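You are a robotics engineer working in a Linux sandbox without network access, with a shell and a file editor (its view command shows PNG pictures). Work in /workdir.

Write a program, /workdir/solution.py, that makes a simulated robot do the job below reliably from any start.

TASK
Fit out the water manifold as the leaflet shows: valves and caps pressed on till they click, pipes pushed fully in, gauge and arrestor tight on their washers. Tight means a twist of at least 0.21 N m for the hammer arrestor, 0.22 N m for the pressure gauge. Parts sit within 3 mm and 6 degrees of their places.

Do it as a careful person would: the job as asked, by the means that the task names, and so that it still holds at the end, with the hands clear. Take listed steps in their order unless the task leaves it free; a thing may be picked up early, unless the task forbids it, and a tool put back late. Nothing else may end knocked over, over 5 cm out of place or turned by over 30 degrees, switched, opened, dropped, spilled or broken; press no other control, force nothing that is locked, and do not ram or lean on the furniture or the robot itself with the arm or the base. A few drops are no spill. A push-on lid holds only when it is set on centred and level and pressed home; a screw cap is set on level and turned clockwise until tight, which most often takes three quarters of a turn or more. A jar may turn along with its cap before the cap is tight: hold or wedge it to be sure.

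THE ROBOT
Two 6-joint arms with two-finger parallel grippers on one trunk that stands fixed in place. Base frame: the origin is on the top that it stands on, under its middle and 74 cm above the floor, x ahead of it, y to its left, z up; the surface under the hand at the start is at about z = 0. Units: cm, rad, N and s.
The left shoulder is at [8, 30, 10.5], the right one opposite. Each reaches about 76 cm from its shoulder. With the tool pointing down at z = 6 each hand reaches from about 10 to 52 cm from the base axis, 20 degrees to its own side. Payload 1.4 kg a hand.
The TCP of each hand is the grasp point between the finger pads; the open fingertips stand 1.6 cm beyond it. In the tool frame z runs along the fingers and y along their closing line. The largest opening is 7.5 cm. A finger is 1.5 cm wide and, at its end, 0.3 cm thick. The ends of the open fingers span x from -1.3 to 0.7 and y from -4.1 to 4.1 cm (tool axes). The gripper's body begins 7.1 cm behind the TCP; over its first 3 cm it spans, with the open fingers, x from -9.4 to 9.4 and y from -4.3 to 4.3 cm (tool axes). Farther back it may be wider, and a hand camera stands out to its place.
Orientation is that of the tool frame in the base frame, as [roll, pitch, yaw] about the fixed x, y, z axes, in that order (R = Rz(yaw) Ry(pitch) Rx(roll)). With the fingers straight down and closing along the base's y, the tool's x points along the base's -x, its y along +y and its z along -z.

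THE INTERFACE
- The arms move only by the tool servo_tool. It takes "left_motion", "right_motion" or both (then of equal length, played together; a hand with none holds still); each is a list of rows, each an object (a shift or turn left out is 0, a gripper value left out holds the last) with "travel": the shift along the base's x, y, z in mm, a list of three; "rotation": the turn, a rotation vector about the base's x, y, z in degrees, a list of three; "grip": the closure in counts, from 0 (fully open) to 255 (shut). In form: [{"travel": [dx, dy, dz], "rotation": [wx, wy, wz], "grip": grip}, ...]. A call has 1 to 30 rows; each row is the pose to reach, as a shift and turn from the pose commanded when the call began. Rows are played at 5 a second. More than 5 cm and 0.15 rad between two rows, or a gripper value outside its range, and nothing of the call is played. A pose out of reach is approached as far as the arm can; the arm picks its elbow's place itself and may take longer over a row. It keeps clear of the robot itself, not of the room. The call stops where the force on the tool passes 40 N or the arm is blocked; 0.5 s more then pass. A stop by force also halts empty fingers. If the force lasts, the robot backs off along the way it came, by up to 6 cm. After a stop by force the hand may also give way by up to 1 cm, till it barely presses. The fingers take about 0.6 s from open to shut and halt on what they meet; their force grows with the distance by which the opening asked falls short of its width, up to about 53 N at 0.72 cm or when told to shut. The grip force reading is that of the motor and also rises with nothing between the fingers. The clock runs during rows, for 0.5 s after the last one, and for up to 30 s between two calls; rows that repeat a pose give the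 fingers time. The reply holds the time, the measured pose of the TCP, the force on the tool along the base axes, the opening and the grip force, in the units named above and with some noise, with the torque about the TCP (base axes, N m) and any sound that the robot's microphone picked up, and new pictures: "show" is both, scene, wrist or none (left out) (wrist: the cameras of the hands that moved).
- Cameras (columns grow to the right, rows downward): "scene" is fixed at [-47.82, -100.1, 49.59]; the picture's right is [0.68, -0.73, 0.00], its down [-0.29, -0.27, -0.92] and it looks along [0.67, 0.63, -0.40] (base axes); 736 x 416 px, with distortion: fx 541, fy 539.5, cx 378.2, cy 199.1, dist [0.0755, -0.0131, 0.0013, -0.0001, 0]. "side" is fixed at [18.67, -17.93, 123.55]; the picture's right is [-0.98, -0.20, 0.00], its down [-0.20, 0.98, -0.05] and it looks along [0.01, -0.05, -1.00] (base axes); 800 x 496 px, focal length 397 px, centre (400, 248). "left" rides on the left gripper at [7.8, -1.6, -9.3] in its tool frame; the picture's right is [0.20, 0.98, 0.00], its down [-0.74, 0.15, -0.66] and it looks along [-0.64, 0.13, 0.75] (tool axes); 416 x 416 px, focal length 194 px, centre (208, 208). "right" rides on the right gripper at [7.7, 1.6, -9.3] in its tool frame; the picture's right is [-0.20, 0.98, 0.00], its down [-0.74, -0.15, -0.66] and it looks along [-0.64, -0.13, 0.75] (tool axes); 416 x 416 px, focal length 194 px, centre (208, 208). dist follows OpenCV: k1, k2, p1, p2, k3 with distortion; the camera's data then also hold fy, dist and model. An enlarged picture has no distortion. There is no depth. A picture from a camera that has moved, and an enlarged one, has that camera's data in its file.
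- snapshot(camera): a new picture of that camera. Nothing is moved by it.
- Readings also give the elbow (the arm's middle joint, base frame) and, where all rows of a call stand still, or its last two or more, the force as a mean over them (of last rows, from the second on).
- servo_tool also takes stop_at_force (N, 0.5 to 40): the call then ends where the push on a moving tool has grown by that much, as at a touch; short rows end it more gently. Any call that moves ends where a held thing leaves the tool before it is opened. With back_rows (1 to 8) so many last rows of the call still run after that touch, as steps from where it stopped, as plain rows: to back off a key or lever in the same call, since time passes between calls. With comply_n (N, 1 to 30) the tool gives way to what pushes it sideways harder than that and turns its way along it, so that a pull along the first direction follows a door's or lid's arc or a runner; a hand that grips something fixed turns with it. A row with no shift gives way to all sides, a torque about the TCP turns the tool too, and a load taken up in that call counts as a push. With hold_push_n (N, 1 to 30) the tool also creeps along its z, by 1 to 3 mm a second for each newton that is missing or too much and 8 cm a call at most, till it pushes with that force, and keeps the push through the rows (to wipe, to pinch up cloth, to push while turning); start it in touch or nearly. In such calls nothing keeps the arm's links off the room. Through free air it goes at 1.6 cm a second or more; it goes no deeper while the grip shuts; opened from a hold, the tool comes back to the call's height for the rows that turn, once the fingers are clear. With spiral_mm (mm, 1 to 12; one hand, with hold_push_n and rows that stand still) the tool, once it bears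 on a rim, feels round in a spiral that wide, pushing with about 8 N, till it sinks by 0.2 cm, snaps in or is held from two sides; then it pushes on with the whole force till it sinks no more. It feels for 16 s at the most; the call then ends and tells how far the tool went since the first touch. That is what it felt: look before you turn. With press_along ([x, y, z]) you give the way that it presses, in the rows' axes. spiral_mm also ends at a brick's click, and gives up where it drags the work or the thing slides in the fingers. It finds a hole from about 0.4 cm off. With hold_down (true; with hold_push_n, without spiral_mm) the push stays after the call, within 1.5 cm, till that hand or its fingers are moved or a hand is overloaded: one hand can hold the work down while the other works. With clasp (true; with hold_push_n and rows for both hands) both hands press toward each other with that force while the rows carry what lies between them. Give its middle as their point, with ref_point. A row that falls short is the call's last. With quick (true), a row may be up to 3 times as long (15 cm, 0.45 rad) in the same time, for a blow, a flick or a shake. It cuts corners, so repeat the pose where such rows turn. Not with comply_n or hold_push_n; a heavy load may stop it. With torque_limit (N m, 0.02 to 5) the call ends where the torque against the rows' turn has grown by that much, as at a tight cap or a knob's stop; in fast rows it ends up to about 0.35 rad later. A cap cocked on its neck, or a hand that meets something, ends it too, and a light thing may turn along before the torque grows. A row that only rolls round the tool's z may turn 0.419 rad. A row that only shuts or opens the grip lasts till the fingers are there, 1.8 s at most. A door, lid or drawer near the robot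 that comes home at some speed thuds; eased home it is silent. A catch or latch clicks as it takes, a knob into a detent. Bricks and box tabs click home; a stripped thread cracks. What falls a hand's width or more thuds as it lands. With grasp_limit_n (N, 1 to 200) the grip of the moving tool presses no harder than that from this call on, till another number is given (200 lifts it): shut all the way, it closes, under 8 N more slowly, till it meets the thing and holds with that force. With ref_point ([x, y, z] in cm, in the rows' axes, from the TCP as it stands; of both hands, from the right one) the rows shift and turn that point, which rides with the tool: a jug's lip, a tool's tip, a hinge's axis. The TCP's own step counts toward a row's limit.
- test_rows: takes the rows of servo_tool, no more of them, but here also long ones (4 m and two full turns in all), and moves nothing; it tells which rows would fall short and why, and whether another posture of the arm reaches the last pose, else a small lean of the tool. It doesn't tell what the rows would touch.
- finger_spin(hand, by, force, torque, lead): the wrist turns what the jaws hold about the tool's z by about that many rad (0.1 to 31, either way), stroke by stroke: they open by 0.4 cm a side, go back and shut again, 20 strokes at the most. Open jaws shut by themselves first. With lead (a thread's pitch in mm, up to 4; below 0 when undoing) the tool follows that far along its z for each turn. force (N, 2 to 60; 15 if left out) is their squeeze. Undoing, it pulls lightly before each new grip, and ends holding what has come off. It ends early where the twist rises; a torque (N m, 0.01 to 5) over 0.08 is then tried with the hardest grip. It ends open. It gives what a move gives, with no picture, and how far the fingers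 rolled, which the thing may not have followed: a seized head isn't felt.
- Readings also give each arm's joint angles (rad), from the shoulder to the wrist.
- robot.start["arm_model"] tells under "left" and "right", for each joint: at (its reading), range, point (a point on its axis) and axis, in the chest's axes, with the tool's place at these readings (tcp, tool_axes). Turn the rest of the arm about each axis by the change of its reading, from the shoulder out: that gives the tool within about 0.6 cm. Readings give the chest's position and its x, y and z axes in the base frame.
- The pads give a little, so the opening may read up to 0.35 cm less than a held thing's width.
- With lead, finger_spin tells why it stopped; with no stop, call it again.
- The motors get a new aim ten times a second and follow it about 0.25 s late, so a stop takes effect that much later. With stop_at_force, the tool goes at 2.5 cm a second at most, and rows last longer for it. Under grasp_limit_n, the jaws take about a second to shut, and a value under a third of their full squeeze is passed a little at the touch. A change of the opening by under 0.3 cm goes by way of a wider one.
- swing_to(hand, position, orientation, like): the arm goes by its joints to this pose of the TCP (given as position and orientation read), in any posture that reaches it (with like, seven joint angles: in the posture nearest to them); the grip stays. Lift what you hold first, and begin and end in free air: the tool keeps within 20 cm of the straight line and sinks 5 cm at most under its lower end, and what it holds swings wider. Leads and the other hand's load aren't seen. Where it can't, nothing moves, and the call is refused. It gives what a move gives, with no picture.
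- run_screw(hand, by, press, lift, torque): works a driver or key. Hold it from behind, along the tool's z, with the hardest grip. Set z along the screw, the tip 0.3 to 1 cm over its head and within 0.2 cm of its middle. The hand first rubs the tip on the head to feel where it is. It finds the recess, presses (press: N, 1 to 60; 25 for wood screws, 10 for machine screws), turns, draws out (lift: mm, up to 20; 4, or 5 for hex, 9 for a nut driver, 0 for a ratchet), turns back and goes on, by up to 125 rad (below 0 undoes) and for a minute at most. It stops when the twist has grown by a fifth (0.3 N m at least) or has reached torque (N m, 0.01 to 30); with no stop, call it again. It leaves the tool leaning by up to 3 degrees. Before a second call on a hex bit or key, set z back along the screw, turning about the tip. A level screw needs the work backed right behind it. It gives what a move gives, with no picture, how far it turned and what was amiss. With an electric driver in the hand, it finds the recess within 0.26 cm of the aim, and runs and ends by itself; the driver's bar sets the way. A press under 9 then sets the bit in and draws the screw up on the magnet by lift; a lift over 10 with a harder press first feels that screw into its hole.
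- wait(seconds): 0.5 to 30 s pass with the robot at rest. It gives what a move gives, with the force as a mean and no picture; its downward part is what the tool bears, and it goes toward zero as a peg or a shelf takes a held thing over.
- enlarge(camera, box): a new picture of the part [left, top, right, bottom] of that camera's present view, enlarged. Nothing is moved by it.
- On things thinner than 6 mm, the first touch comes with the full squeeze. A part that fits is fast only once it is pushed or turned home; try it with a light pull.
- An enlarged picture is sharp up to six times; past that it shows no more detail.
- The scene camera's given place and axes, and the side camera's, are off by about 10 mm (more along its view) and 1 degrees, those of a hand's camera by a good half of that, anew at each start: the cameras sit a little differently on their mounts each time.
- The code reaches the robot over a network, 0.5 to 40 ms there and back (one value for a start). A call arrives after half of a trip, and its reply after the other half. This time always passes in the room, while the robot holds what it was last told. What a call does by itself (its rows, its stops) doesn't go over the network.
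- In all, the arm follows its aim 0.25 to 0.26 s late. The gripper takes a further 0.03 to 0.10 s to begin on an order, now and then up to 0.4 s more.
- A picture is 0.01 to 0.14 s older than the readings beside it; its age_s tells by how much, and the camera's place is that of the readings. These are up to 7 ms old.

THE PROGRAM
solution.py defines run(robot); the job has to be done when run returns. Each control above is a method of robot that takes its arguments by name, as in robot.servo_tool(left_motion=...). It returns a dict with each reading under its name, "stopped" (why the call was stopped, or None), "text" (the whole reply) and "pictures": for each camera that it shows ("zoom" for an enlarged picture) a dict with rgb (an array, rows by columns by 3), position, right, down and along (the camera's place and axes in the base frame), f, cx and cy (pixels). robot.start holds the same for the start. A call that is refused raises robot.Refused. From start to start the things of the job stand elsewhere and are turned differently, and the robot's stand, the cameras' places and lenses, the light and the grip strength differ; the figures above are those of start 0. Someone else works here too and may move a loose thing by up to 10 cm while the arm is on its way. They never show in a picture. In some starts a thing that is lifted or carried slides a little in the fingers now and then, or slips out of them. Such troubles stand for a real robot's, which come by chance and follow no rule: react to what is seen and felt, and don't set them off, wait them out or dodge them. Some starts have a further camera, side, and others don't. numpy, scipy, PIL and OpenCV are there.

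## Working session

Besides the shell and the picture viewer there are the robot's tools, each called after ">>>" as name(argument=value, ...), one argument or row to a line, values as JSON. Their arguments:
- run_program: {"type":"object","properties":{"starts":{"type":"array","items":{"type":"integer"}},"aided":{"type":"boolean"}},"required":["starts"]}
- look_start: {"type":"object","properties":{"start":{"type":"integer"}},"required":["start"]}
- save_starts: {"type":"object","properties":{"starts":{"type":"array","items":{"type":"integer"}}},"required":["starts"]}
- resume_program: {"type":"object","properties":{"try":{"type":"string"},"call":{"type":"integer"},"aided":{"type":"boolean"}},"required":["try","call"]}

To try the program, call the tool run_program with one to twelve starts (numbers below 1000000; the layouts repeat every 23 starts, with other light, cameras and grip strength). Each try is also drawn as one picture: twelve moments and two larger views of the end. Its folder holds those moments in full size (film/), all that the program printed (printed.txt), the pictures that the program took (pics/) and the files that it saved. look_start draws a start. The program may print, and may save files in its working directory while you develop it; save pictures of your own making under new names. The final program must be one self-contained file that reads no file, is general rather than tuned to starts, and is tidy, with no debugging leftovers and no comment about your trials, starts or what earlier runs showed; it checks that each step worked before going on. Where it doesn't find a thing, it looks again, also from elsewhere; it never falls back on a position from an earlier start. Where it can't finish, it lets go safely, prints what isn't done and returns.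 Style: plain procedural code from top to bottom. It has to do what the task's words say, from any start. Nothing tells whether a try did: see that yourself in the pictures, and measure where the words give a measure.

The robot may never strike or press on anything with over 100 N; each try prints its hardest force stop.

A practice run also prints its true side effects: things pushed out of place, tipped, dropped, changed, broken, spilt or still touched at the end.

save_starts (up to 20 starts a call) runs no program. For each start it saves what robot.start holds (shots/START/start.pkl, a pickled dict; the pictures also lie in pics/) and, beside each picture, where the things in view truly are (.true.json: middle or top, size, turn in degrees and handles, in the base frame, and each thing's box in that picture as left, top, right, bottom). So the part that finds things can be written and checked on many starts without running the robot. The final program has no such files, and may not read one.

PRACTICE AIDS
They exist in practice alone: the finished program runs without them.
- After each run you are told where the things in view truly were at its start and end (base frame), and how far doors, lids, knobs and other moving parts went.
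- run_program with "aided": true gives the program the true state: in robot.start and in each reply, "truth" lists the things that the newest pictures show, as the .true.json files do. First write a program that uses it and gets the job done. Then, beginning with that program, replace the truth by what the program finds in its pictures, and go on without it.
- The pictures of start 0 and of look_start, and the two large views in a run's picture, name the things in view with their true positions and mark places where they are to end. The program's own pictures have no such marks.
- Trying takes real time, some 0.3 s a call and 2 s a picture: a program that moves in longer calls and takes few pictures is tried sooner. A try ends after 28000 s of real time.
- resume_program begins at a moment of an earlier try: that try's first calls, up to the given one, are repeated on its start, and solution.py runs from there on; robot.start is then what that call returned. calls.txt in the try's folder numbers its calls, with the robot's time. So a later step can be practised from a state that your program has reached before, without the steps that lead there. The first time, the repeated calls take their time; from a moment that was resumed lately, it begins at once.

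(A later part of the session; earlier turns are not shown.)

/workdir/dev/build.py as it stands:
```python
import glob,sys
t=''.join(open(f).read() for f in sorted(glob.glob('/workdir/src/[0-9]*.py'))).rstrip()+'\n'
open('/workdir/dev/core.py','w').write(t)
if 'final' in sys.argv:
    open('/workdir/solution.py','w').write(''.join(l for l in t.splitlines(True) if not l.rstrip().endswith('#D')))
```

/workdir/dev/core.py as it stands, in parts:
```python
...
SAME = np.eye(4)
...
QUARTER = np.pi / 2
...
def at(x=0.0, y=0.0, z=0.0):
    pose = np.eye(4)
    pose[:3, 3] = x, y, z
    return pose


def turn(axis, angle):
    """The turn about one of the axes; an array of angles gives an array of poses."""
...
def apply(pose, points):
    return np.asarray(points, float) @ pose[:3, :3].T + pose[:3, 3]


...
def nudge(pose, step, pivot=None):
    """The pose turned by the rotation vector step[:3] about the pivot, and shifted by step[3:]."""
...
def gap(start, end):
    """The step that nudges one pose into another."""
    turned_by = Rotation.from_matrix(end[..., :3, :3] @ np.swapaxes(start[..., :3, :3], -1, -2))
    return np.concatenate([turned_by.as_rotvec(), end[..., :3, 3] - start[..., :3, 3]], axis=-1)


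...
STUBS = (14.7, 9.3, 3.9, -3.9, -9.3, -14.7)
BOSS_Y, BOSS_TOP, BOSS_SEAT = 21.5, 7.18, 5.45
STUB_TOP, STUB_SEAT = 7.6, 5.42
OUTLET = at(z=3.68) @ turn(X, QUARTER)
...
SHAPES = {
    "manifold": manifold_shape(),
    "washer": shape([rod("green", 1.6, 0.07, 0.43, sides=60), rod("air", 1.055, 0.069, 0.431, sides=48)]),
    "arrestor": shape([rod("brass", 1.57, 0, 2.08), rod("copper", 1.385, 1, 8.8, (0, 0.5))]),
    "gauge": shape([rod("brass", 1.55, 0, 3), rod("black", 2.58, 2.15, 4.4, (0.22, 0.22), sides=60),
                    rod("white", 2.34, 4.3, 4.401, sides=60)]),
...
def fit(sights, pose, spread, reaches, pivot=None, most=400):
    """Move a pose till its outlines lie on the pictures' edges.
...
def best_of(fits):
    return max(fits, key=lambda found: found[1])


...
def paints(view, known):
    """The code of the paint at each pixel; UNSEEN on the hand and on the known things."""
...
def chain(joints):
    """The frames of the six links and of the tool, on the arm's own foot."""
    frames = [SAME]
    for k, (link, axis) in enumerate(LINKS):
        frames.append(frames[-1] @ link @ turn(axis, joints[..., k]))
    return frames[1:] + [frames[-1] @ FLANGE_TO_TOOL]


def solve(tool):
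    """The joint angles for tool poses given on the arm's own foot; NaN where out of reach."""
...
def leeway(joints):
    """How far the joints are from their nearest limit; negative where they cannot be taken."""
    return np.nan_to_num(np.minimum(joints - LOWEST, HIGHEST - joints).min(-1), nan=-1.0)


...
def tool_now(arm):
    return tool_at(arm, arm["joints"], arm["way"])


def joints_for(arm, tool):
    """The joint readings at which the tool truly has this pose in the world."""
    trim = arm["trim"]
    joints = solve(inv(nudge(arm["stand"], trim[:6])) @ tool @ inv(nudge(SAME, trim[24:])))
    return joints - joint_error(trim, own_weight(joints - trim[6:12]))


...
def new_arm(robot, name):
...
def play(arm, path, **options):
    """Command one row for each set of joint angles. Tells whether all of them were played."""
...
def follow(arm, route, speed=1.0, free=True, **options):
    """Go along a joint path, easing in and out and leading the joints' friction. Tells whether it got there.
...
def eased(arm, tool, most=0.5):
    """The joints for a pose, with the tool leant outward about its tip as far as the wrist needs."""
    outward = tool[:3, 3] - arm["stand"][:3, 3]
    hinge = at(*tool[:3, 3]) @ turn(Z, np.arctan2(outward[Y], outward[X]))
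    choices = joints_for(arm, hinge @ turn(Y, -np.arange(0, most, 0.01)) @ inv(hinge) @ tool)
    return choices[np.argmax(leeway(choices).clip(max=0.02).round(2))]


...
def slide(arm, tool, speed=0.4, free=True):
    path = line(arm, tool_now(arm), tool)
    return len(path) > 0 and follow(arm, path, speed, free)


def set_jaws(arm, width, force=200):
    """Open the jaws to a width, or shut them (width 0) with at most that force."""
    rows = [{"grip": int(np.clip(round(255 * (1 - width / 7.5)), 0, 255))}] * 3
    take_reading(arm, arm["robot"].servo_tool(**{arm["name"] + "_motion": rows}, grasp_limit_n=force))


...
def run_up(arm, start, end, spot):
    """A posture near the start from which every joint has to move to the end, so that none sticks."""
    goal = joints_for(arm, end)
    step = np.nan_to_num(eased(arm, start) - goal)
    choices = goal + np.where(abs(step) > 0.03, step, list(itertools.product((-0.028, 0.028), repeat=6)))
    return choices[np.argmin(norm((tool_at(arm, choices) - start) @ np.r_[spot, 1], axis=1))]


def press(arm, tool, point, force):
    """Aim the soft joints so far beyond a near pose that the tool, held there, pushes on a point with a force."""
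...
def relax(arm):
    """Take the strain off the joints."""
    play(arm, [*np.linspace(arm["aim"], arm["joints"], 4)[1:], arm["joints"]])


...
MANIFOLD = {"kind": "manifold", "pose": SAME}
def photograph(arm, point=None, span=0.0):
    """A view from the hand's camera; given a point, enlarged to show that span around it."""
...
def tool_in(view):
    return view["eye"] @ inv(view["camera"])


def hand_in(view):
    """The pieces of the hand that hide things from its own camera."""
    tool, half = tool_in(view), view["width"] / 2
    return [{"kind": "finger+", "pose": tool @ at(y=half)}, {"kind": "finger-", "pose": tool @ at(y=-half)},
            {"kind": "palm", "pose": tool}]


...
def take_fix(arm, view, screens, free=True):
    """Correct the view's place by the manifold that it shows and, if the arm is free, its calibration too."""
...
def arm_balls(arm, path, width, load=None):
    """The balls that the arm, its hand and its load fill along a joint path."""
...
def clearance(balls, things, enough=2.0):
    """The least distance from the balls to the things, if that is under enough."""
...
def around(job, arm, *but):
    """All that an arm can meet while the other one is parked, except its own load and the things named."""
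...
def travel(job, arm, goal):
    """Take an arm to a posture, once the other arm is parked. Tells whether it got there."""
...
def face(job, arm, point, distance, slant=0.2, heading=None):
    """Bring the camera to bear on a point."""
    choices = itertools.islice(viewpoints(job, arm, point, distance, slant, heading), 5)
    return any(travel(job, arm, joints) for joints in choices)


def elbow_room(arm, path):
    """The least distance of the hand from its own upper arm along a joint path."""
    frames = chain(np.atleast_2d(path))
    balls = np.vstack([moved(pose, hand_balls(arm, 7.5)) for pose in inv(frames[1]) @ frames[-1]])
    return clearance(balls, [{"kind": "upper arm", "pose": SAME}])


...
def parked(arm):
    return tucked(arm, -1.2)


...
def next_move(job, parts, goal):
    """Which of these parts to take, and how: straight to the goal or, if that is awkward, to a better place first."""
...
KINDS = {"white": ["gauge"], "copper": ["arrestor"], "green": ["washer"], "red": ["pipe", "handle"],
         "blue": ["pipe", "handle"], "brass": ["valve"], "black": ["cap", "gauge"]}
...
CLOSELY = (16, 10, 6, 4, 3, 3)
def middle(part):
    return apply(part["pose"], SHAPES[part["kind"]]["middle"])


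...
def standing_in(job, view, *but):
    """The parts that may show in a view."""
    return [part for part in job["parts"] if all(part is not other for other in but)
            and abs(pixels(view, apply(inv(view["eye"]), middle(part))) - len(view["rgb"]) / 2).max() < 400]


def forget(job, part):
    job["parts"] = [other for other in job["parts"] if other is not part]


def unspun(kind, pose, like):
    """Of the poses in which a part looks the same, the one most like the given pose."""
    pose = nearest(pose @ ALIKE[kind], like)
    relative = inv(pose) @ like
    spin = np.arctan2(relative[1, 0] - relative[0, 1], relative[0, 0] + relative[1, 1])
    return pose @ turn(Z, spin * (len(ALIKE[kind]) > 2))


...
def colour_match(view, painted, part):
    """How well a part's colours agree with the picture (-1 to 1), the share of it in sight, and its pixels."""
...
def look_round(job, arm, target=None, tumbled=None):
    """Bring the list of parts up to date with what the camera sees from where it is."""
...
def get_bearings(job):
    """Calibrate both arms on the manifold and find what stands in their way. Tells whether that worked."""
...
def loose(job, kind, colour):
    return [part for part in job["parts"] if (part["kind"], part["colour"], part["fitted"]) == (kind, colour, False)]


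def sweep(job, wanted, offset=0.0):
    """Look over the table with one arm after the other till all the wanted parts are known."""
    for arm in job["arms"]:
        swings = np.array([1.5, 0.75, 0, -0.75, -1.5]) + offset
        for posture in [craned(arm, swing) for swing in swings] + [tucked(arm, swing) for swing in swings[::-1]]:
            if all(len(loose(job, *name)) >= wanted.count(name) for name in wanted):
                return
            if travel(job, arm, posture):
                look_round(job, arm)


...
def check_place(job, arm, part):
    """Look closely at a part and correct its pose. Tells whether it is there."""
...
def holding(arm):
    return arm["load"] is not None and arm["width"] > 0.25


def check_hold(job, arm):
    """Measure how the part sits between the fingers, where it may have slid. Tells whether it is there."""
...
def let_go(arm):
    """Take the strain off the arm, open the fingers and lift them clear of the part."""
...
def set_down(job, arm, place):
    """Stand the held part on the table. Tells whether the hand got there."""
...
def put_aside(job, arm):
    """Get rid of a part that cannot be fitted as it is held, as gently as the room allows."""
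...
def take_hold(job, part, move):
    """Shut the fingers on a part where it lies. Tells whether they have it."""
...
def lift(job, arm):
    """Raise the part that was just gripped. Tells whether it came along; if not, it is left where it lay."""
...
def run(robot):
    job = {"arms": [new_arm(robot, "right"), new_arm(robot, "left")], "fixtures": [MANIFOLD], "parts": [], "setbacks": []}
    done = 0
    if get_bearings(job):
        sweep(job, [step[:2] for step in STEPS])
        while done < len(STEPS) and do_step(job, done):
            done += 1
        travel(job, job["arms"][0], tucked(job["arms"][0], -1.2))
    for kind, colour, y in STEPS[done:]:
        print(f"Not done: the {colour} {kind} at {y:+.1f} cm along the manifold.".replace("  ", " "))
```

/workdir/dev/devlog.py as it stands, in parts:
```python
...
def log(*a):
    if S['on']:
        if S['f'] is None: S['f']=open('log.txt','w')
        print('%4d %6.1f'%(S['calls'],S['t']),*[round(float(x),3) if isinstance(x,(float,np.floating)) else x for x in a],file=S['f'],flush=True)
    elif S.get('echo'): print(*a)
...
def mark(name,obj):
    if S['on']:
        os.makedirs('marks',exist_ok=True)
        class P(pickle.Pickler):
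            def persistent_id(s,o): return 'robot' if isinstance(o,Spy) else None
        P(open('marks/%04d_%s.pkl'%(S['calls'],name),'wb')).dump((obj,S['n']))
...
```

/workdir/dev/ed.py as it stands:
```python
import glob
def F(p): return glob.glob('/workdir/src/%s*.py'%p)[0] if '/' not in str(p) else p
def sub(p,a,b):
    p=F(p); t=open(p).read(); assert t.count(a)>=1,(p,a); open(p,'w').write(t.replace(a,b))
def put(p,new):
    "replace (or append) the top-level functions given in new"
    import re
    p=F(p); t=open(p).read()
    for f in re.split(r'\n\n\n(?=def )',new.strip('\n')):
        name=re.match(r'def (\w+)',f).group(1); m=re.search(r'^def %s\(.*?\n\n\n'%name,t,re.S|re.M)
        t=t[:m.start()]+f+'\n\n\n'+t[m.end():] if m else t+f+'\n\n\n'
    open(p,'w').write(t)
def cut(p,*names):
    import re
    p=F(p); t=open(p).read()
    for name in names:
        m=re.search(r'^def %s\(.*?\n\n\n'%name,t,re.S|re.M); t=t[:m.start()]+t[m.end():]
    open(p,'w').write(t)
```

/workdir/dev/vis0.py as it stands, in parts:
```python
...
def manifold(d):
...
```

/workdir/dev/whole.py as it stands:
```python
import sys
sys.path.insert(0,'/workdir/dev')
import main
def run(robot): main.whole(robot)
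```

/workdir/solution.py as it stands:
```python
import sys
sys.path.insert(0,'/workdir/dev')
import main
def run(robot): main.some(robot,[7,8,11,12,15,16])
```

View /workdir/v/a.png

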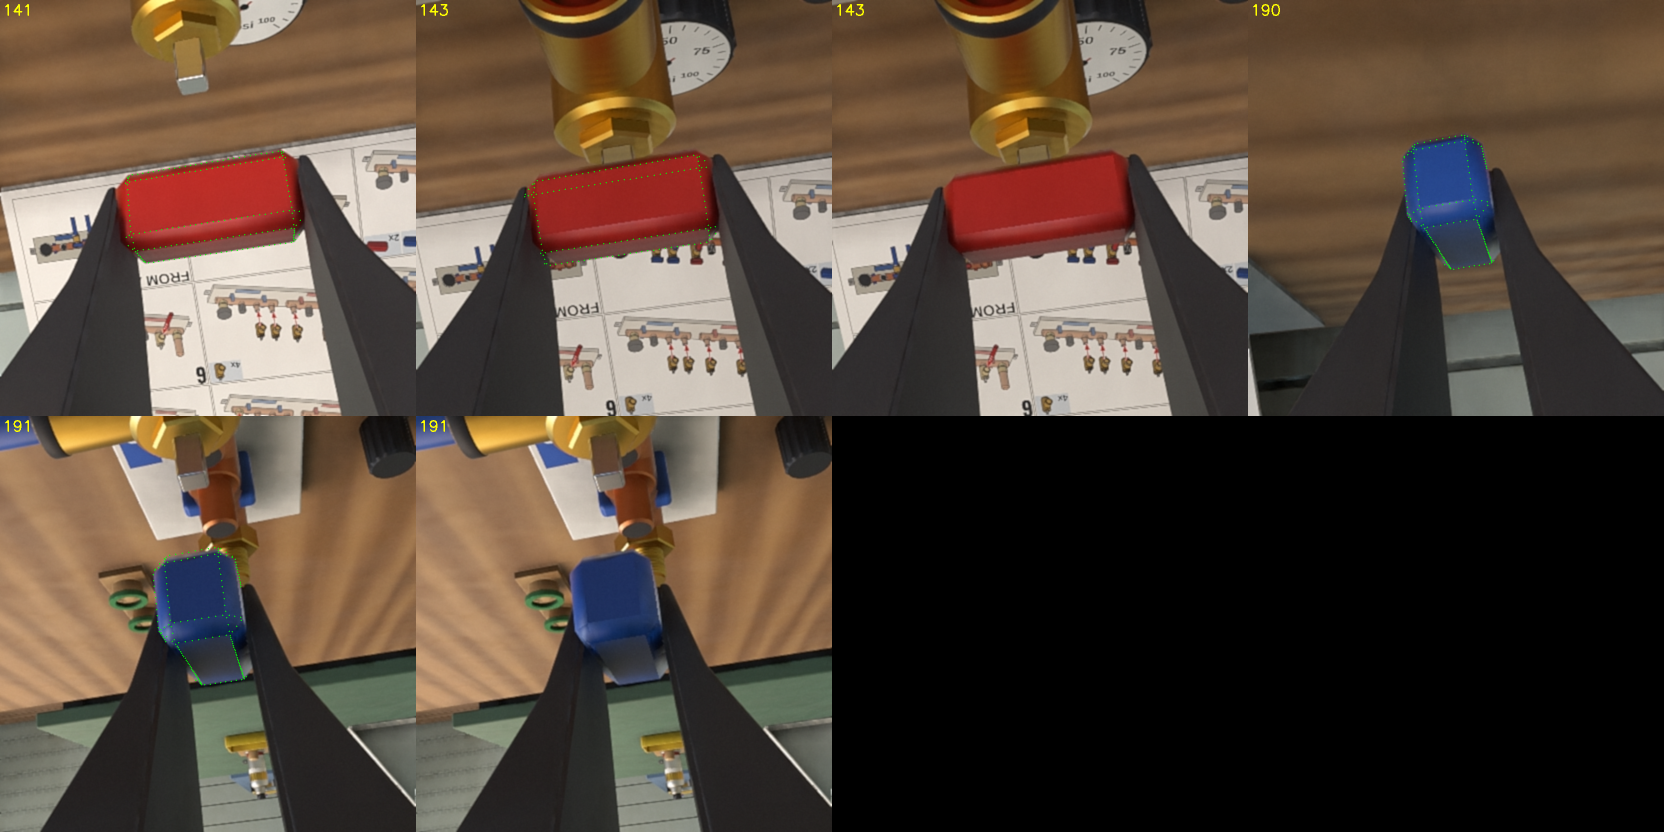

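```bash
cd /workdir && cat > src/80_mount.py <<'EOF'
# ---------------------------------------------------------------- fitting a part

# For each kind: its seat on the manifold or on a valve, how deep it goes on, and the pushes to try (N).
FITS = {"washer": (at(z=BOSS_SEAT), 1.73, [0.5, 1]), "arrestor": (at(z=6.6), 0.58, []), "gauge": (at(z=6.6), 0.58, []),
        "cap": (at(z=STUB_SEAT), 2.18, range(8, 25, 4)), "pipe": (OUTLET @ at(z=6), 2.36, range(2, 11, 2)),
        "valve": (at(z=STUB_SEAT) @ turn(Z, -QUARTER), 2.18, range(8, 25, 4)),
        "handle": (at(z=5.63), 1.14, range(3, 13, 3))}
CLICKING, THREADED = ("cap", "valve"), ("arrestor", "gauge")
TIGHT_LEVEL, THREAD_DROP, TIGHT_TWIST = 5.9, 0.18 / (2 * np.pi), 0.4
# Where to feel for an opening that the part misses although the two look lined up.
FEELERS = 0.2 * np.array([(0, 0), (0, 0), (1, 0), (0, 1), (0, -1), (-1, 0), (1.4, 1.4), (1.4, -1.4), (-1.4, 0)])


def tip_of(part):
    return np.array([0.0, 0.0, SHAPES[part["kind"]]["low"][Z]])


def offset(part, pose, goal):
    """Where a part's tip is from its place, in the goal's axes."""
    return apply(inv(goal) @ pose, tip_of(part)) - tip_of(part)


def started(part, goal):
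    """Whether a part is some way on its place."""
    off = offset(part, part["pose"], goal)
    return off[Z] < FITS[part["kind"]][1] - 0.28 and norm(off[:2]) < 0.3


def sight_up(job, arm, goal, free=False):
    """Look at the held part and its place together. Gives the goal as the arm reckons it; None without the part."""
    if not check_hold(job, arm):
        return None
    part = arm["load"]
    tip = apply(part["pose"], tip_of(part))
    view = photograph(arm, tip, 22)
    take_fix(arm, view, standing_in(job, view), free)
    part["pose"] = tool_now(arm) @ part["held"]
    aim = at(*apply(tool_now(arm) @ inv(tool_in(view)), tip) - tip) @ goal
    log(" SIGHT", part["kind"], offset(part, part["pose"], aim), np.degrees(gap(aim, part["pose"])[:3]), "drift", aim[:3, 3] - goal[:3, 3], arm["force"])  #D
    return aim


def push(arm, aim, force):
    """Press the held part on along the way to its place. Gives how far it went."""
    part = arm["load"]
    out = offset(part, tool_now(arm) @ part["held"], aim)[Z]
    ahead = aim @ at(z=max(out - 0.6, -0.2))
    if out > -0.9 and holding(arm):
        press(arm, ahead @ inv(part["held"]), apply(ahead, tip_of(part)), -force * aim[:3, Z])
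    log("  push", force, offset(part, tool_now(arm) @ part["held"], aim), np.degrees(gap(aim, tool_now(arm) @ part["held"])[:3]), arm["force"])  #D
    return out - offset(part, tool_now(arm) @ part["held"], aim)[Z]


def enter(job, arm, goal):
    """Start the held part onto its place. Gives the goal as the arm reckons it, or None if it would not go."""
    part = arm["load"]
    depth, lead, misses = FITS[part["kind"]][1], np.zeros(2), 0
    if not travel(job, arm, eased(arm, at(z=1.8) @ goal @ at(z=depth + 0.7) @ inv(part["held"]))):
        return None
    aim = sight_up(job, arm, goal, True)
    for _ in range(12):
        if aim is None or misses == len(FEELERS):
            break
        back, rim, inside = (aim @ at(*lead + FEELERS[misses], depth + out) @ inv(part["held"])
                             for out in (0.7, 0.3, -0.9))
        if leeway(joints_for(arm, np.array([rim, inside]))).min() < -0.04:
            break
        out = offset(part, part["pose"], aim)[Z]
        drawn_back = eased(arm, at(*goal[:3, Z] * max(depth + 0.5 - out, 0)) @ tool_now(arm))
        follow(arm, [drawn_back, run_up(arm, at(z=1) @ back, rim, apply(part["held"], tip_of(part)))], 0.4)
        if not follow(arm, [eased(arm, rim), eased(arm, inside)], 0.15, False):
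            break
        if part["kind"] == "pipe":
            push(arm, aim @ at(*lead + FEELERS[misses]), 2.5)
        aim = sight_up(job, arm, goal)
        if aim is not None:
            if started(part, aim):
                return aim
            miss = offset(part, part["pose"], aim)[:2] - FEELERS[misses]
            lead = (lead - 0.6 * miss).clip(-0.4, 0.4)
            misses += norm(miss) < 0.15
    slide(arm, at(z=1) @ at(*2 * goal[:3, Z]) @ tool_now(arm))
    return None


def push_home(job, arm, goal, aim):
    """Press the started part on, harder where it sticks. Tells whether it is seen at its depth or has clicked."""
    part = arm["load"]
    for effort in (1.0, 1.2, 1.4):
        for force in FITS[part["kind"]][2]:
            while "snap" not in arm["heard"] and push(arm, aim, effort * force) > 0.2:
                pass
        relax(arm)
        aim = sight_up(job, arm, goal)
        if aim is None:
            break
        out = offset(part, part["pose"], aim)[Z]
        if "snap" in arm["heard"] or (part["kind"] not in CLICKING and out < (0.9 if part["kind"] == "washer" else 0.2)):
            return True
    return "snap" in arm["heard"]


def twist_on(arm, drag):
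    """Turn the held part on in small steps while the twist keeps rising. Tells whether it got tight."""
    for step in range(7):
        aim = solve(nudge(chain(arm["aim"])[-1], np.array([0, 0, -0.06, 0, 0, 0])))
        if leeway(aim) < -0.02 or not play(arm, [aim] * 3):
            break
        log("  twist", arm["twist"], drag, arm["joints"])  #D
        if not 0.05 * (step - 1) < arm["twist"] - drag < TIGHT_TWIST:
            break
    return arm["twist"] - drag >= TIGHT_TWIST


def screw_down(job, arm, aim, fresh):
    """Turn the held part clockwise, stroke by stroke and slowly toward the end. Tells whether it got tight."""
    part = arm["load"]
    grasp, angles, things = inv(aim) @ tool_now(arm), np.arange(40, -41, -1) * 0.1, around(job, arm)
    free = [leeway(joints) > 0.03 and elbow_room(arm, joints) > 0 and clearance(arm_balls(arm, joints, 7.5), things) > 0.2
            for joints in joints_for(arm, aim @ turn(Z, angles) @ grasp)]
    first, last = 40 - np.cumprod(free[39::-1]).sum(), 40 + np.cumprod(free[41:]).sum()
    here, turned, opening, drags = 40, 0.0, arm["width"] + 2.6, [0.1]
    for _ in range(50):
        start, easy = here, fresh and turned + angles[here] - angles[last] < 20
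        tools = aim @ at(z=fresh * max(TIGHT_LEVEL - aim[Z, 3], -turned * THREAD_DROP)) @ turn(Z, angles) @ grasp
        through = follow(arm, joints_for(arm, at(z=-0.25) @ tools[start:last + 1]), 1.0 if easy else 0.6, False,
                         torque_limit=0.45 if easy else 0.3)
        here = first + np.argmin(norm(joints_for(arm, tools[first:last + 1]) - arm["joints"], axis=1))
        turned += angles[start] - angles[here]
        log(" stroke", first, start, here, last, turned, through, arm["twist"], arm["force"], arm["width"], tool_now(arm)[Z, 3])  #D
        if through and arm["twist"] < np.median(drags) + 0.15:
            drags.append(arm["twist"])
        elif twist_on(arm, max(np.median(drags), 0)):
            return True
        if not holding(arm) or turned > 50:
            break
        if through or here > last - 4:
            set_jaws(arm, opening)
            follow(arm, joints_for(arm, tools[first:here + 1][::-1]))
            set_jaws(arm, 0)
            here = first
    return False


def in_place(job, arm, part, goal):
    """Look at a part that has been let go on its place. Tells whether it sits all the way on."""
    view = photograph(arm, apply(goal, SHAPES[part["kind"]]["middle"]), 20)
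    part["pose"] = goal
    take_fix(arm, view, standing_in(job, view))
    sights = [(view, part["kind"], SAME, hand_in(view) + [MANIFOLD] + standing_in(job, view, part))]
    spread = np.r_[0.01 + 0.1 * abs(goal[:3, Z]), 0.03 + 0.5 * abs(goal[:3, Z])]
    fits = [fit(sights, goal @ at(z=out), spread, CLOSELY[1:]) for out in (0, 0.6, 1.2, 1.8)]
    pose, score, _ = fits[0] if fits[0][1] > best_of(fits)[1] - 0.05 else best_of(fits)
    step = gap(goal, unspun(part["kind"], pose, goal))
    part["pose"] = nudge(goal, step * np.tile(abs(goal[:3, Z]), 2))
    agreement = colour_match(view, paints(view, []), part)[0]
    log(" IN PLACE", part["kind"], view["id"], fits[0][1], score, agreement, step * ([57.3] * 3 + [1] * 3))  #D
    mark("fit%04d" % view["id"], (view["eye"], part["kind"], pose))  #D
    return agreement > 0.1 and ("snap" in arm["heard"] or step[3:] @ goal[:3, Z] < 0.3)


def mount(job, move):
    """Fit the held part at the move's end and let go of it. Tells whether it is seen to sit there."""
    arm, goal = move["arm"], move["end"]
    part, arm["heard"] = arm["load"], ""
    threaded, aim = part["kind"] in THREADED, enter(job, arm, goal)
    if aim is None:
        job["setbacks"].append(goal @ inv(part["held"]))
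        return False
    for attempt in range(3):
        if attempt and not take_hold(job, part, dict(move, start=part["pose"])):
            break
        done = screw_down(job, arm, aim, attempt == 0) if threaded else push_home(job, arm, goal, aim)
        let_go(arm)
        seen = in_place(job, arm, part, at(z=threaded * (TIGHT_LEVEL - goal[Z, 3])) @ goal)
        if seen and (done or part["kind"] not in CLICKING + THREADED):
            return True
    return False


EOF
cat > src/90_job.py <<'EOF'
# ---------------------------------------------------------------- the job

# The leaflet's steps in their order: the kind of part, its colour and its place along the manifold.
VALVES = [("red", STUBS[0]), ("red", STUBS[2]), ("blue", STUBS[3]), ("blue", STUBS[4])]
STEPS = ([("washer", "", BOSS_Y), ("washer", "", -BOSS_Y), ("arrestor", "", BOSS_Y), ("gauge", "", -BOSS_Y),
          ("cap", "", STUBS[1]), ("cap", "", STUBS[5])] + [("valve", "", y) for _, y in VALVES]
         + [(kind, colour, y) for kind in ("pipe", "handle") for colour, y in VALVES])


def peer(job, wanted, point):
    """Look round a point from several sides till the wanted parts are known, however they lie."""
    arm = min(job["arms"], key=lambda each: abs(norm(each["stand"][:3, 3] - point) - 35))
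    for heading in (0.0, np.pi, QUARTER):
        if not all_known(job, wanted) and face(job, arm, point * [1, 1, 0], 24, 0.35, heading):
            look_round(job, arm)
            if not all_known(job, wanted):
                look_round(job, arm, tumbled=wanted[0][0])


def search(job, wanted, near):
    """Seek a missing part where it was last known, then all over the table, then at stray patches of its colour."""
    peer(job, wanted, near)
    job["hints"], visited = [], [near]
    sweep(job, wanted, 0.25)
    for paint, point in sorted(job["hints"], key=lambda hint: norm(hint[1] - near)):
        kind, colour = wanted[0]
        if kind in KINDS[paint] and colour in ("", paint) and min(norm(visited - point, axis=1)) > 10 > len(visited):
            visited.append(point)
            peer(job, wanted, point)


def do_step(job, number):
    """Fit one part, taking it up anew as often as it gets away. Tells whether it sits in its place."""
    kind, colour, y = STEPS[number]
    wanted = [step[:2] for step in STEPS[number:] if step[:2] == (kind, colour)]
    goal, near, searches = at(y=y) @ FITS[kind][0], np.array([-12.0, y, 0.0]), 0
    for valve in job["parts"]:
        if valve["fitted"] and valve["kind"] == "valve" and abs(valve["pose"][Y, 3] - y) < 1:
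            goal = valve["pose"] @ FITS[kind][0]
    for _ in range(16):
        log("STEP", number, kind, colour, y)  #D
        mark("job", (job, number))  #D
        part, move = next_move(job, loose(job, kind, colour), goal)
        if move is None:
            searches += 1
            if searches > 2:
                break
            for part in loose(job, kind, colour):
                forget(job, part)
            search(job, wanted + wanted[:searches - 1], near)
            continue
        arm, known = move["arm"], wanted[:len(loose(job, kind, colour))]
        if not (take_hold(job, part, move) and lift(job, arm)):
            job["setbacks"].append(move["start"] @ move["pose"])
        elif move["final"]:
            part["fitted"] = mount(job, move)
        elif not set_down(job, arm, move["end"]):
            job["setbacks"].append(move["end"] @ move["pose"])
        if part["fitted"]:
            return True
        if arm["load"]:
            put_aside(job, arm)
        near = middle(part)
        if not check_place(job, arm, part):
            forget(job, part)
            search(job, known, near)
        elif kind != "washer" and started(part, goal):
            break
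    return False


def new_job(robot):
    return {"arms": [new_arm(robot, "right"), new_arm(robot, "left")], "fixtures": [MANIFOLD], "parts": [],
            "setbacks": [], "hints": []}


def run(robot):
    job, done = new_job(robot), 0
    if get_bearings(job):
        sweep(job, [step[:2] for step in STEPS])
        while done < len(STEPS) and do_step(job, done):
            done += 1
        travel(job, job["arms"][0], parked(job["arms"][0]))
    for kind, colour, y in STEPS[done:]:
        print(f"Not done: the {colour} {kind} at {y:+.1f} cm along the manifold.".replace("  ", " "))
EOF
cat > /tmp/e2.py <<'EOF'
import sys; sys.path.insert(0,'dev')
from ed import *
sub(75,'''def sweep(job, wanted''','''def all_known(job, wanted):
    return all(len(loose(job, *name)) >= wanted.count(name) for name in wanted)


def sweep(job, wanted''')
sub(75,'            if all(len(loose(job, *name)) >= wanted.count(name) for name in wanted):','            if all_known(job, wanted):')
sub('dev/main.py','''job = {"arms": [new_arm(robot, "right"), new_arm(robot, "left")], "fixtures": [MANIFOLD], "parts": [], "setbacks": []}''','job = new_job(robot)')
EOF
python /tmp/e2.py; python dev/build.py; python -c "
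import sys; sys.path.insert(0,'dev'); import core"; python -m pyflakes dev/core.py 2>&1 | head; cp dev/whole.py solution.py; df -h /workdir | tail -1; du -sh runs; nproc; free -g | head -2
```

```text
python3.13: No module named pyflakes
/dev/vda        252G  5.1G   77G   7% /
2.9G	runs
2
               total        used        free      shared  buff/cache   available
Mem:               3           0           3           0           0           3
```

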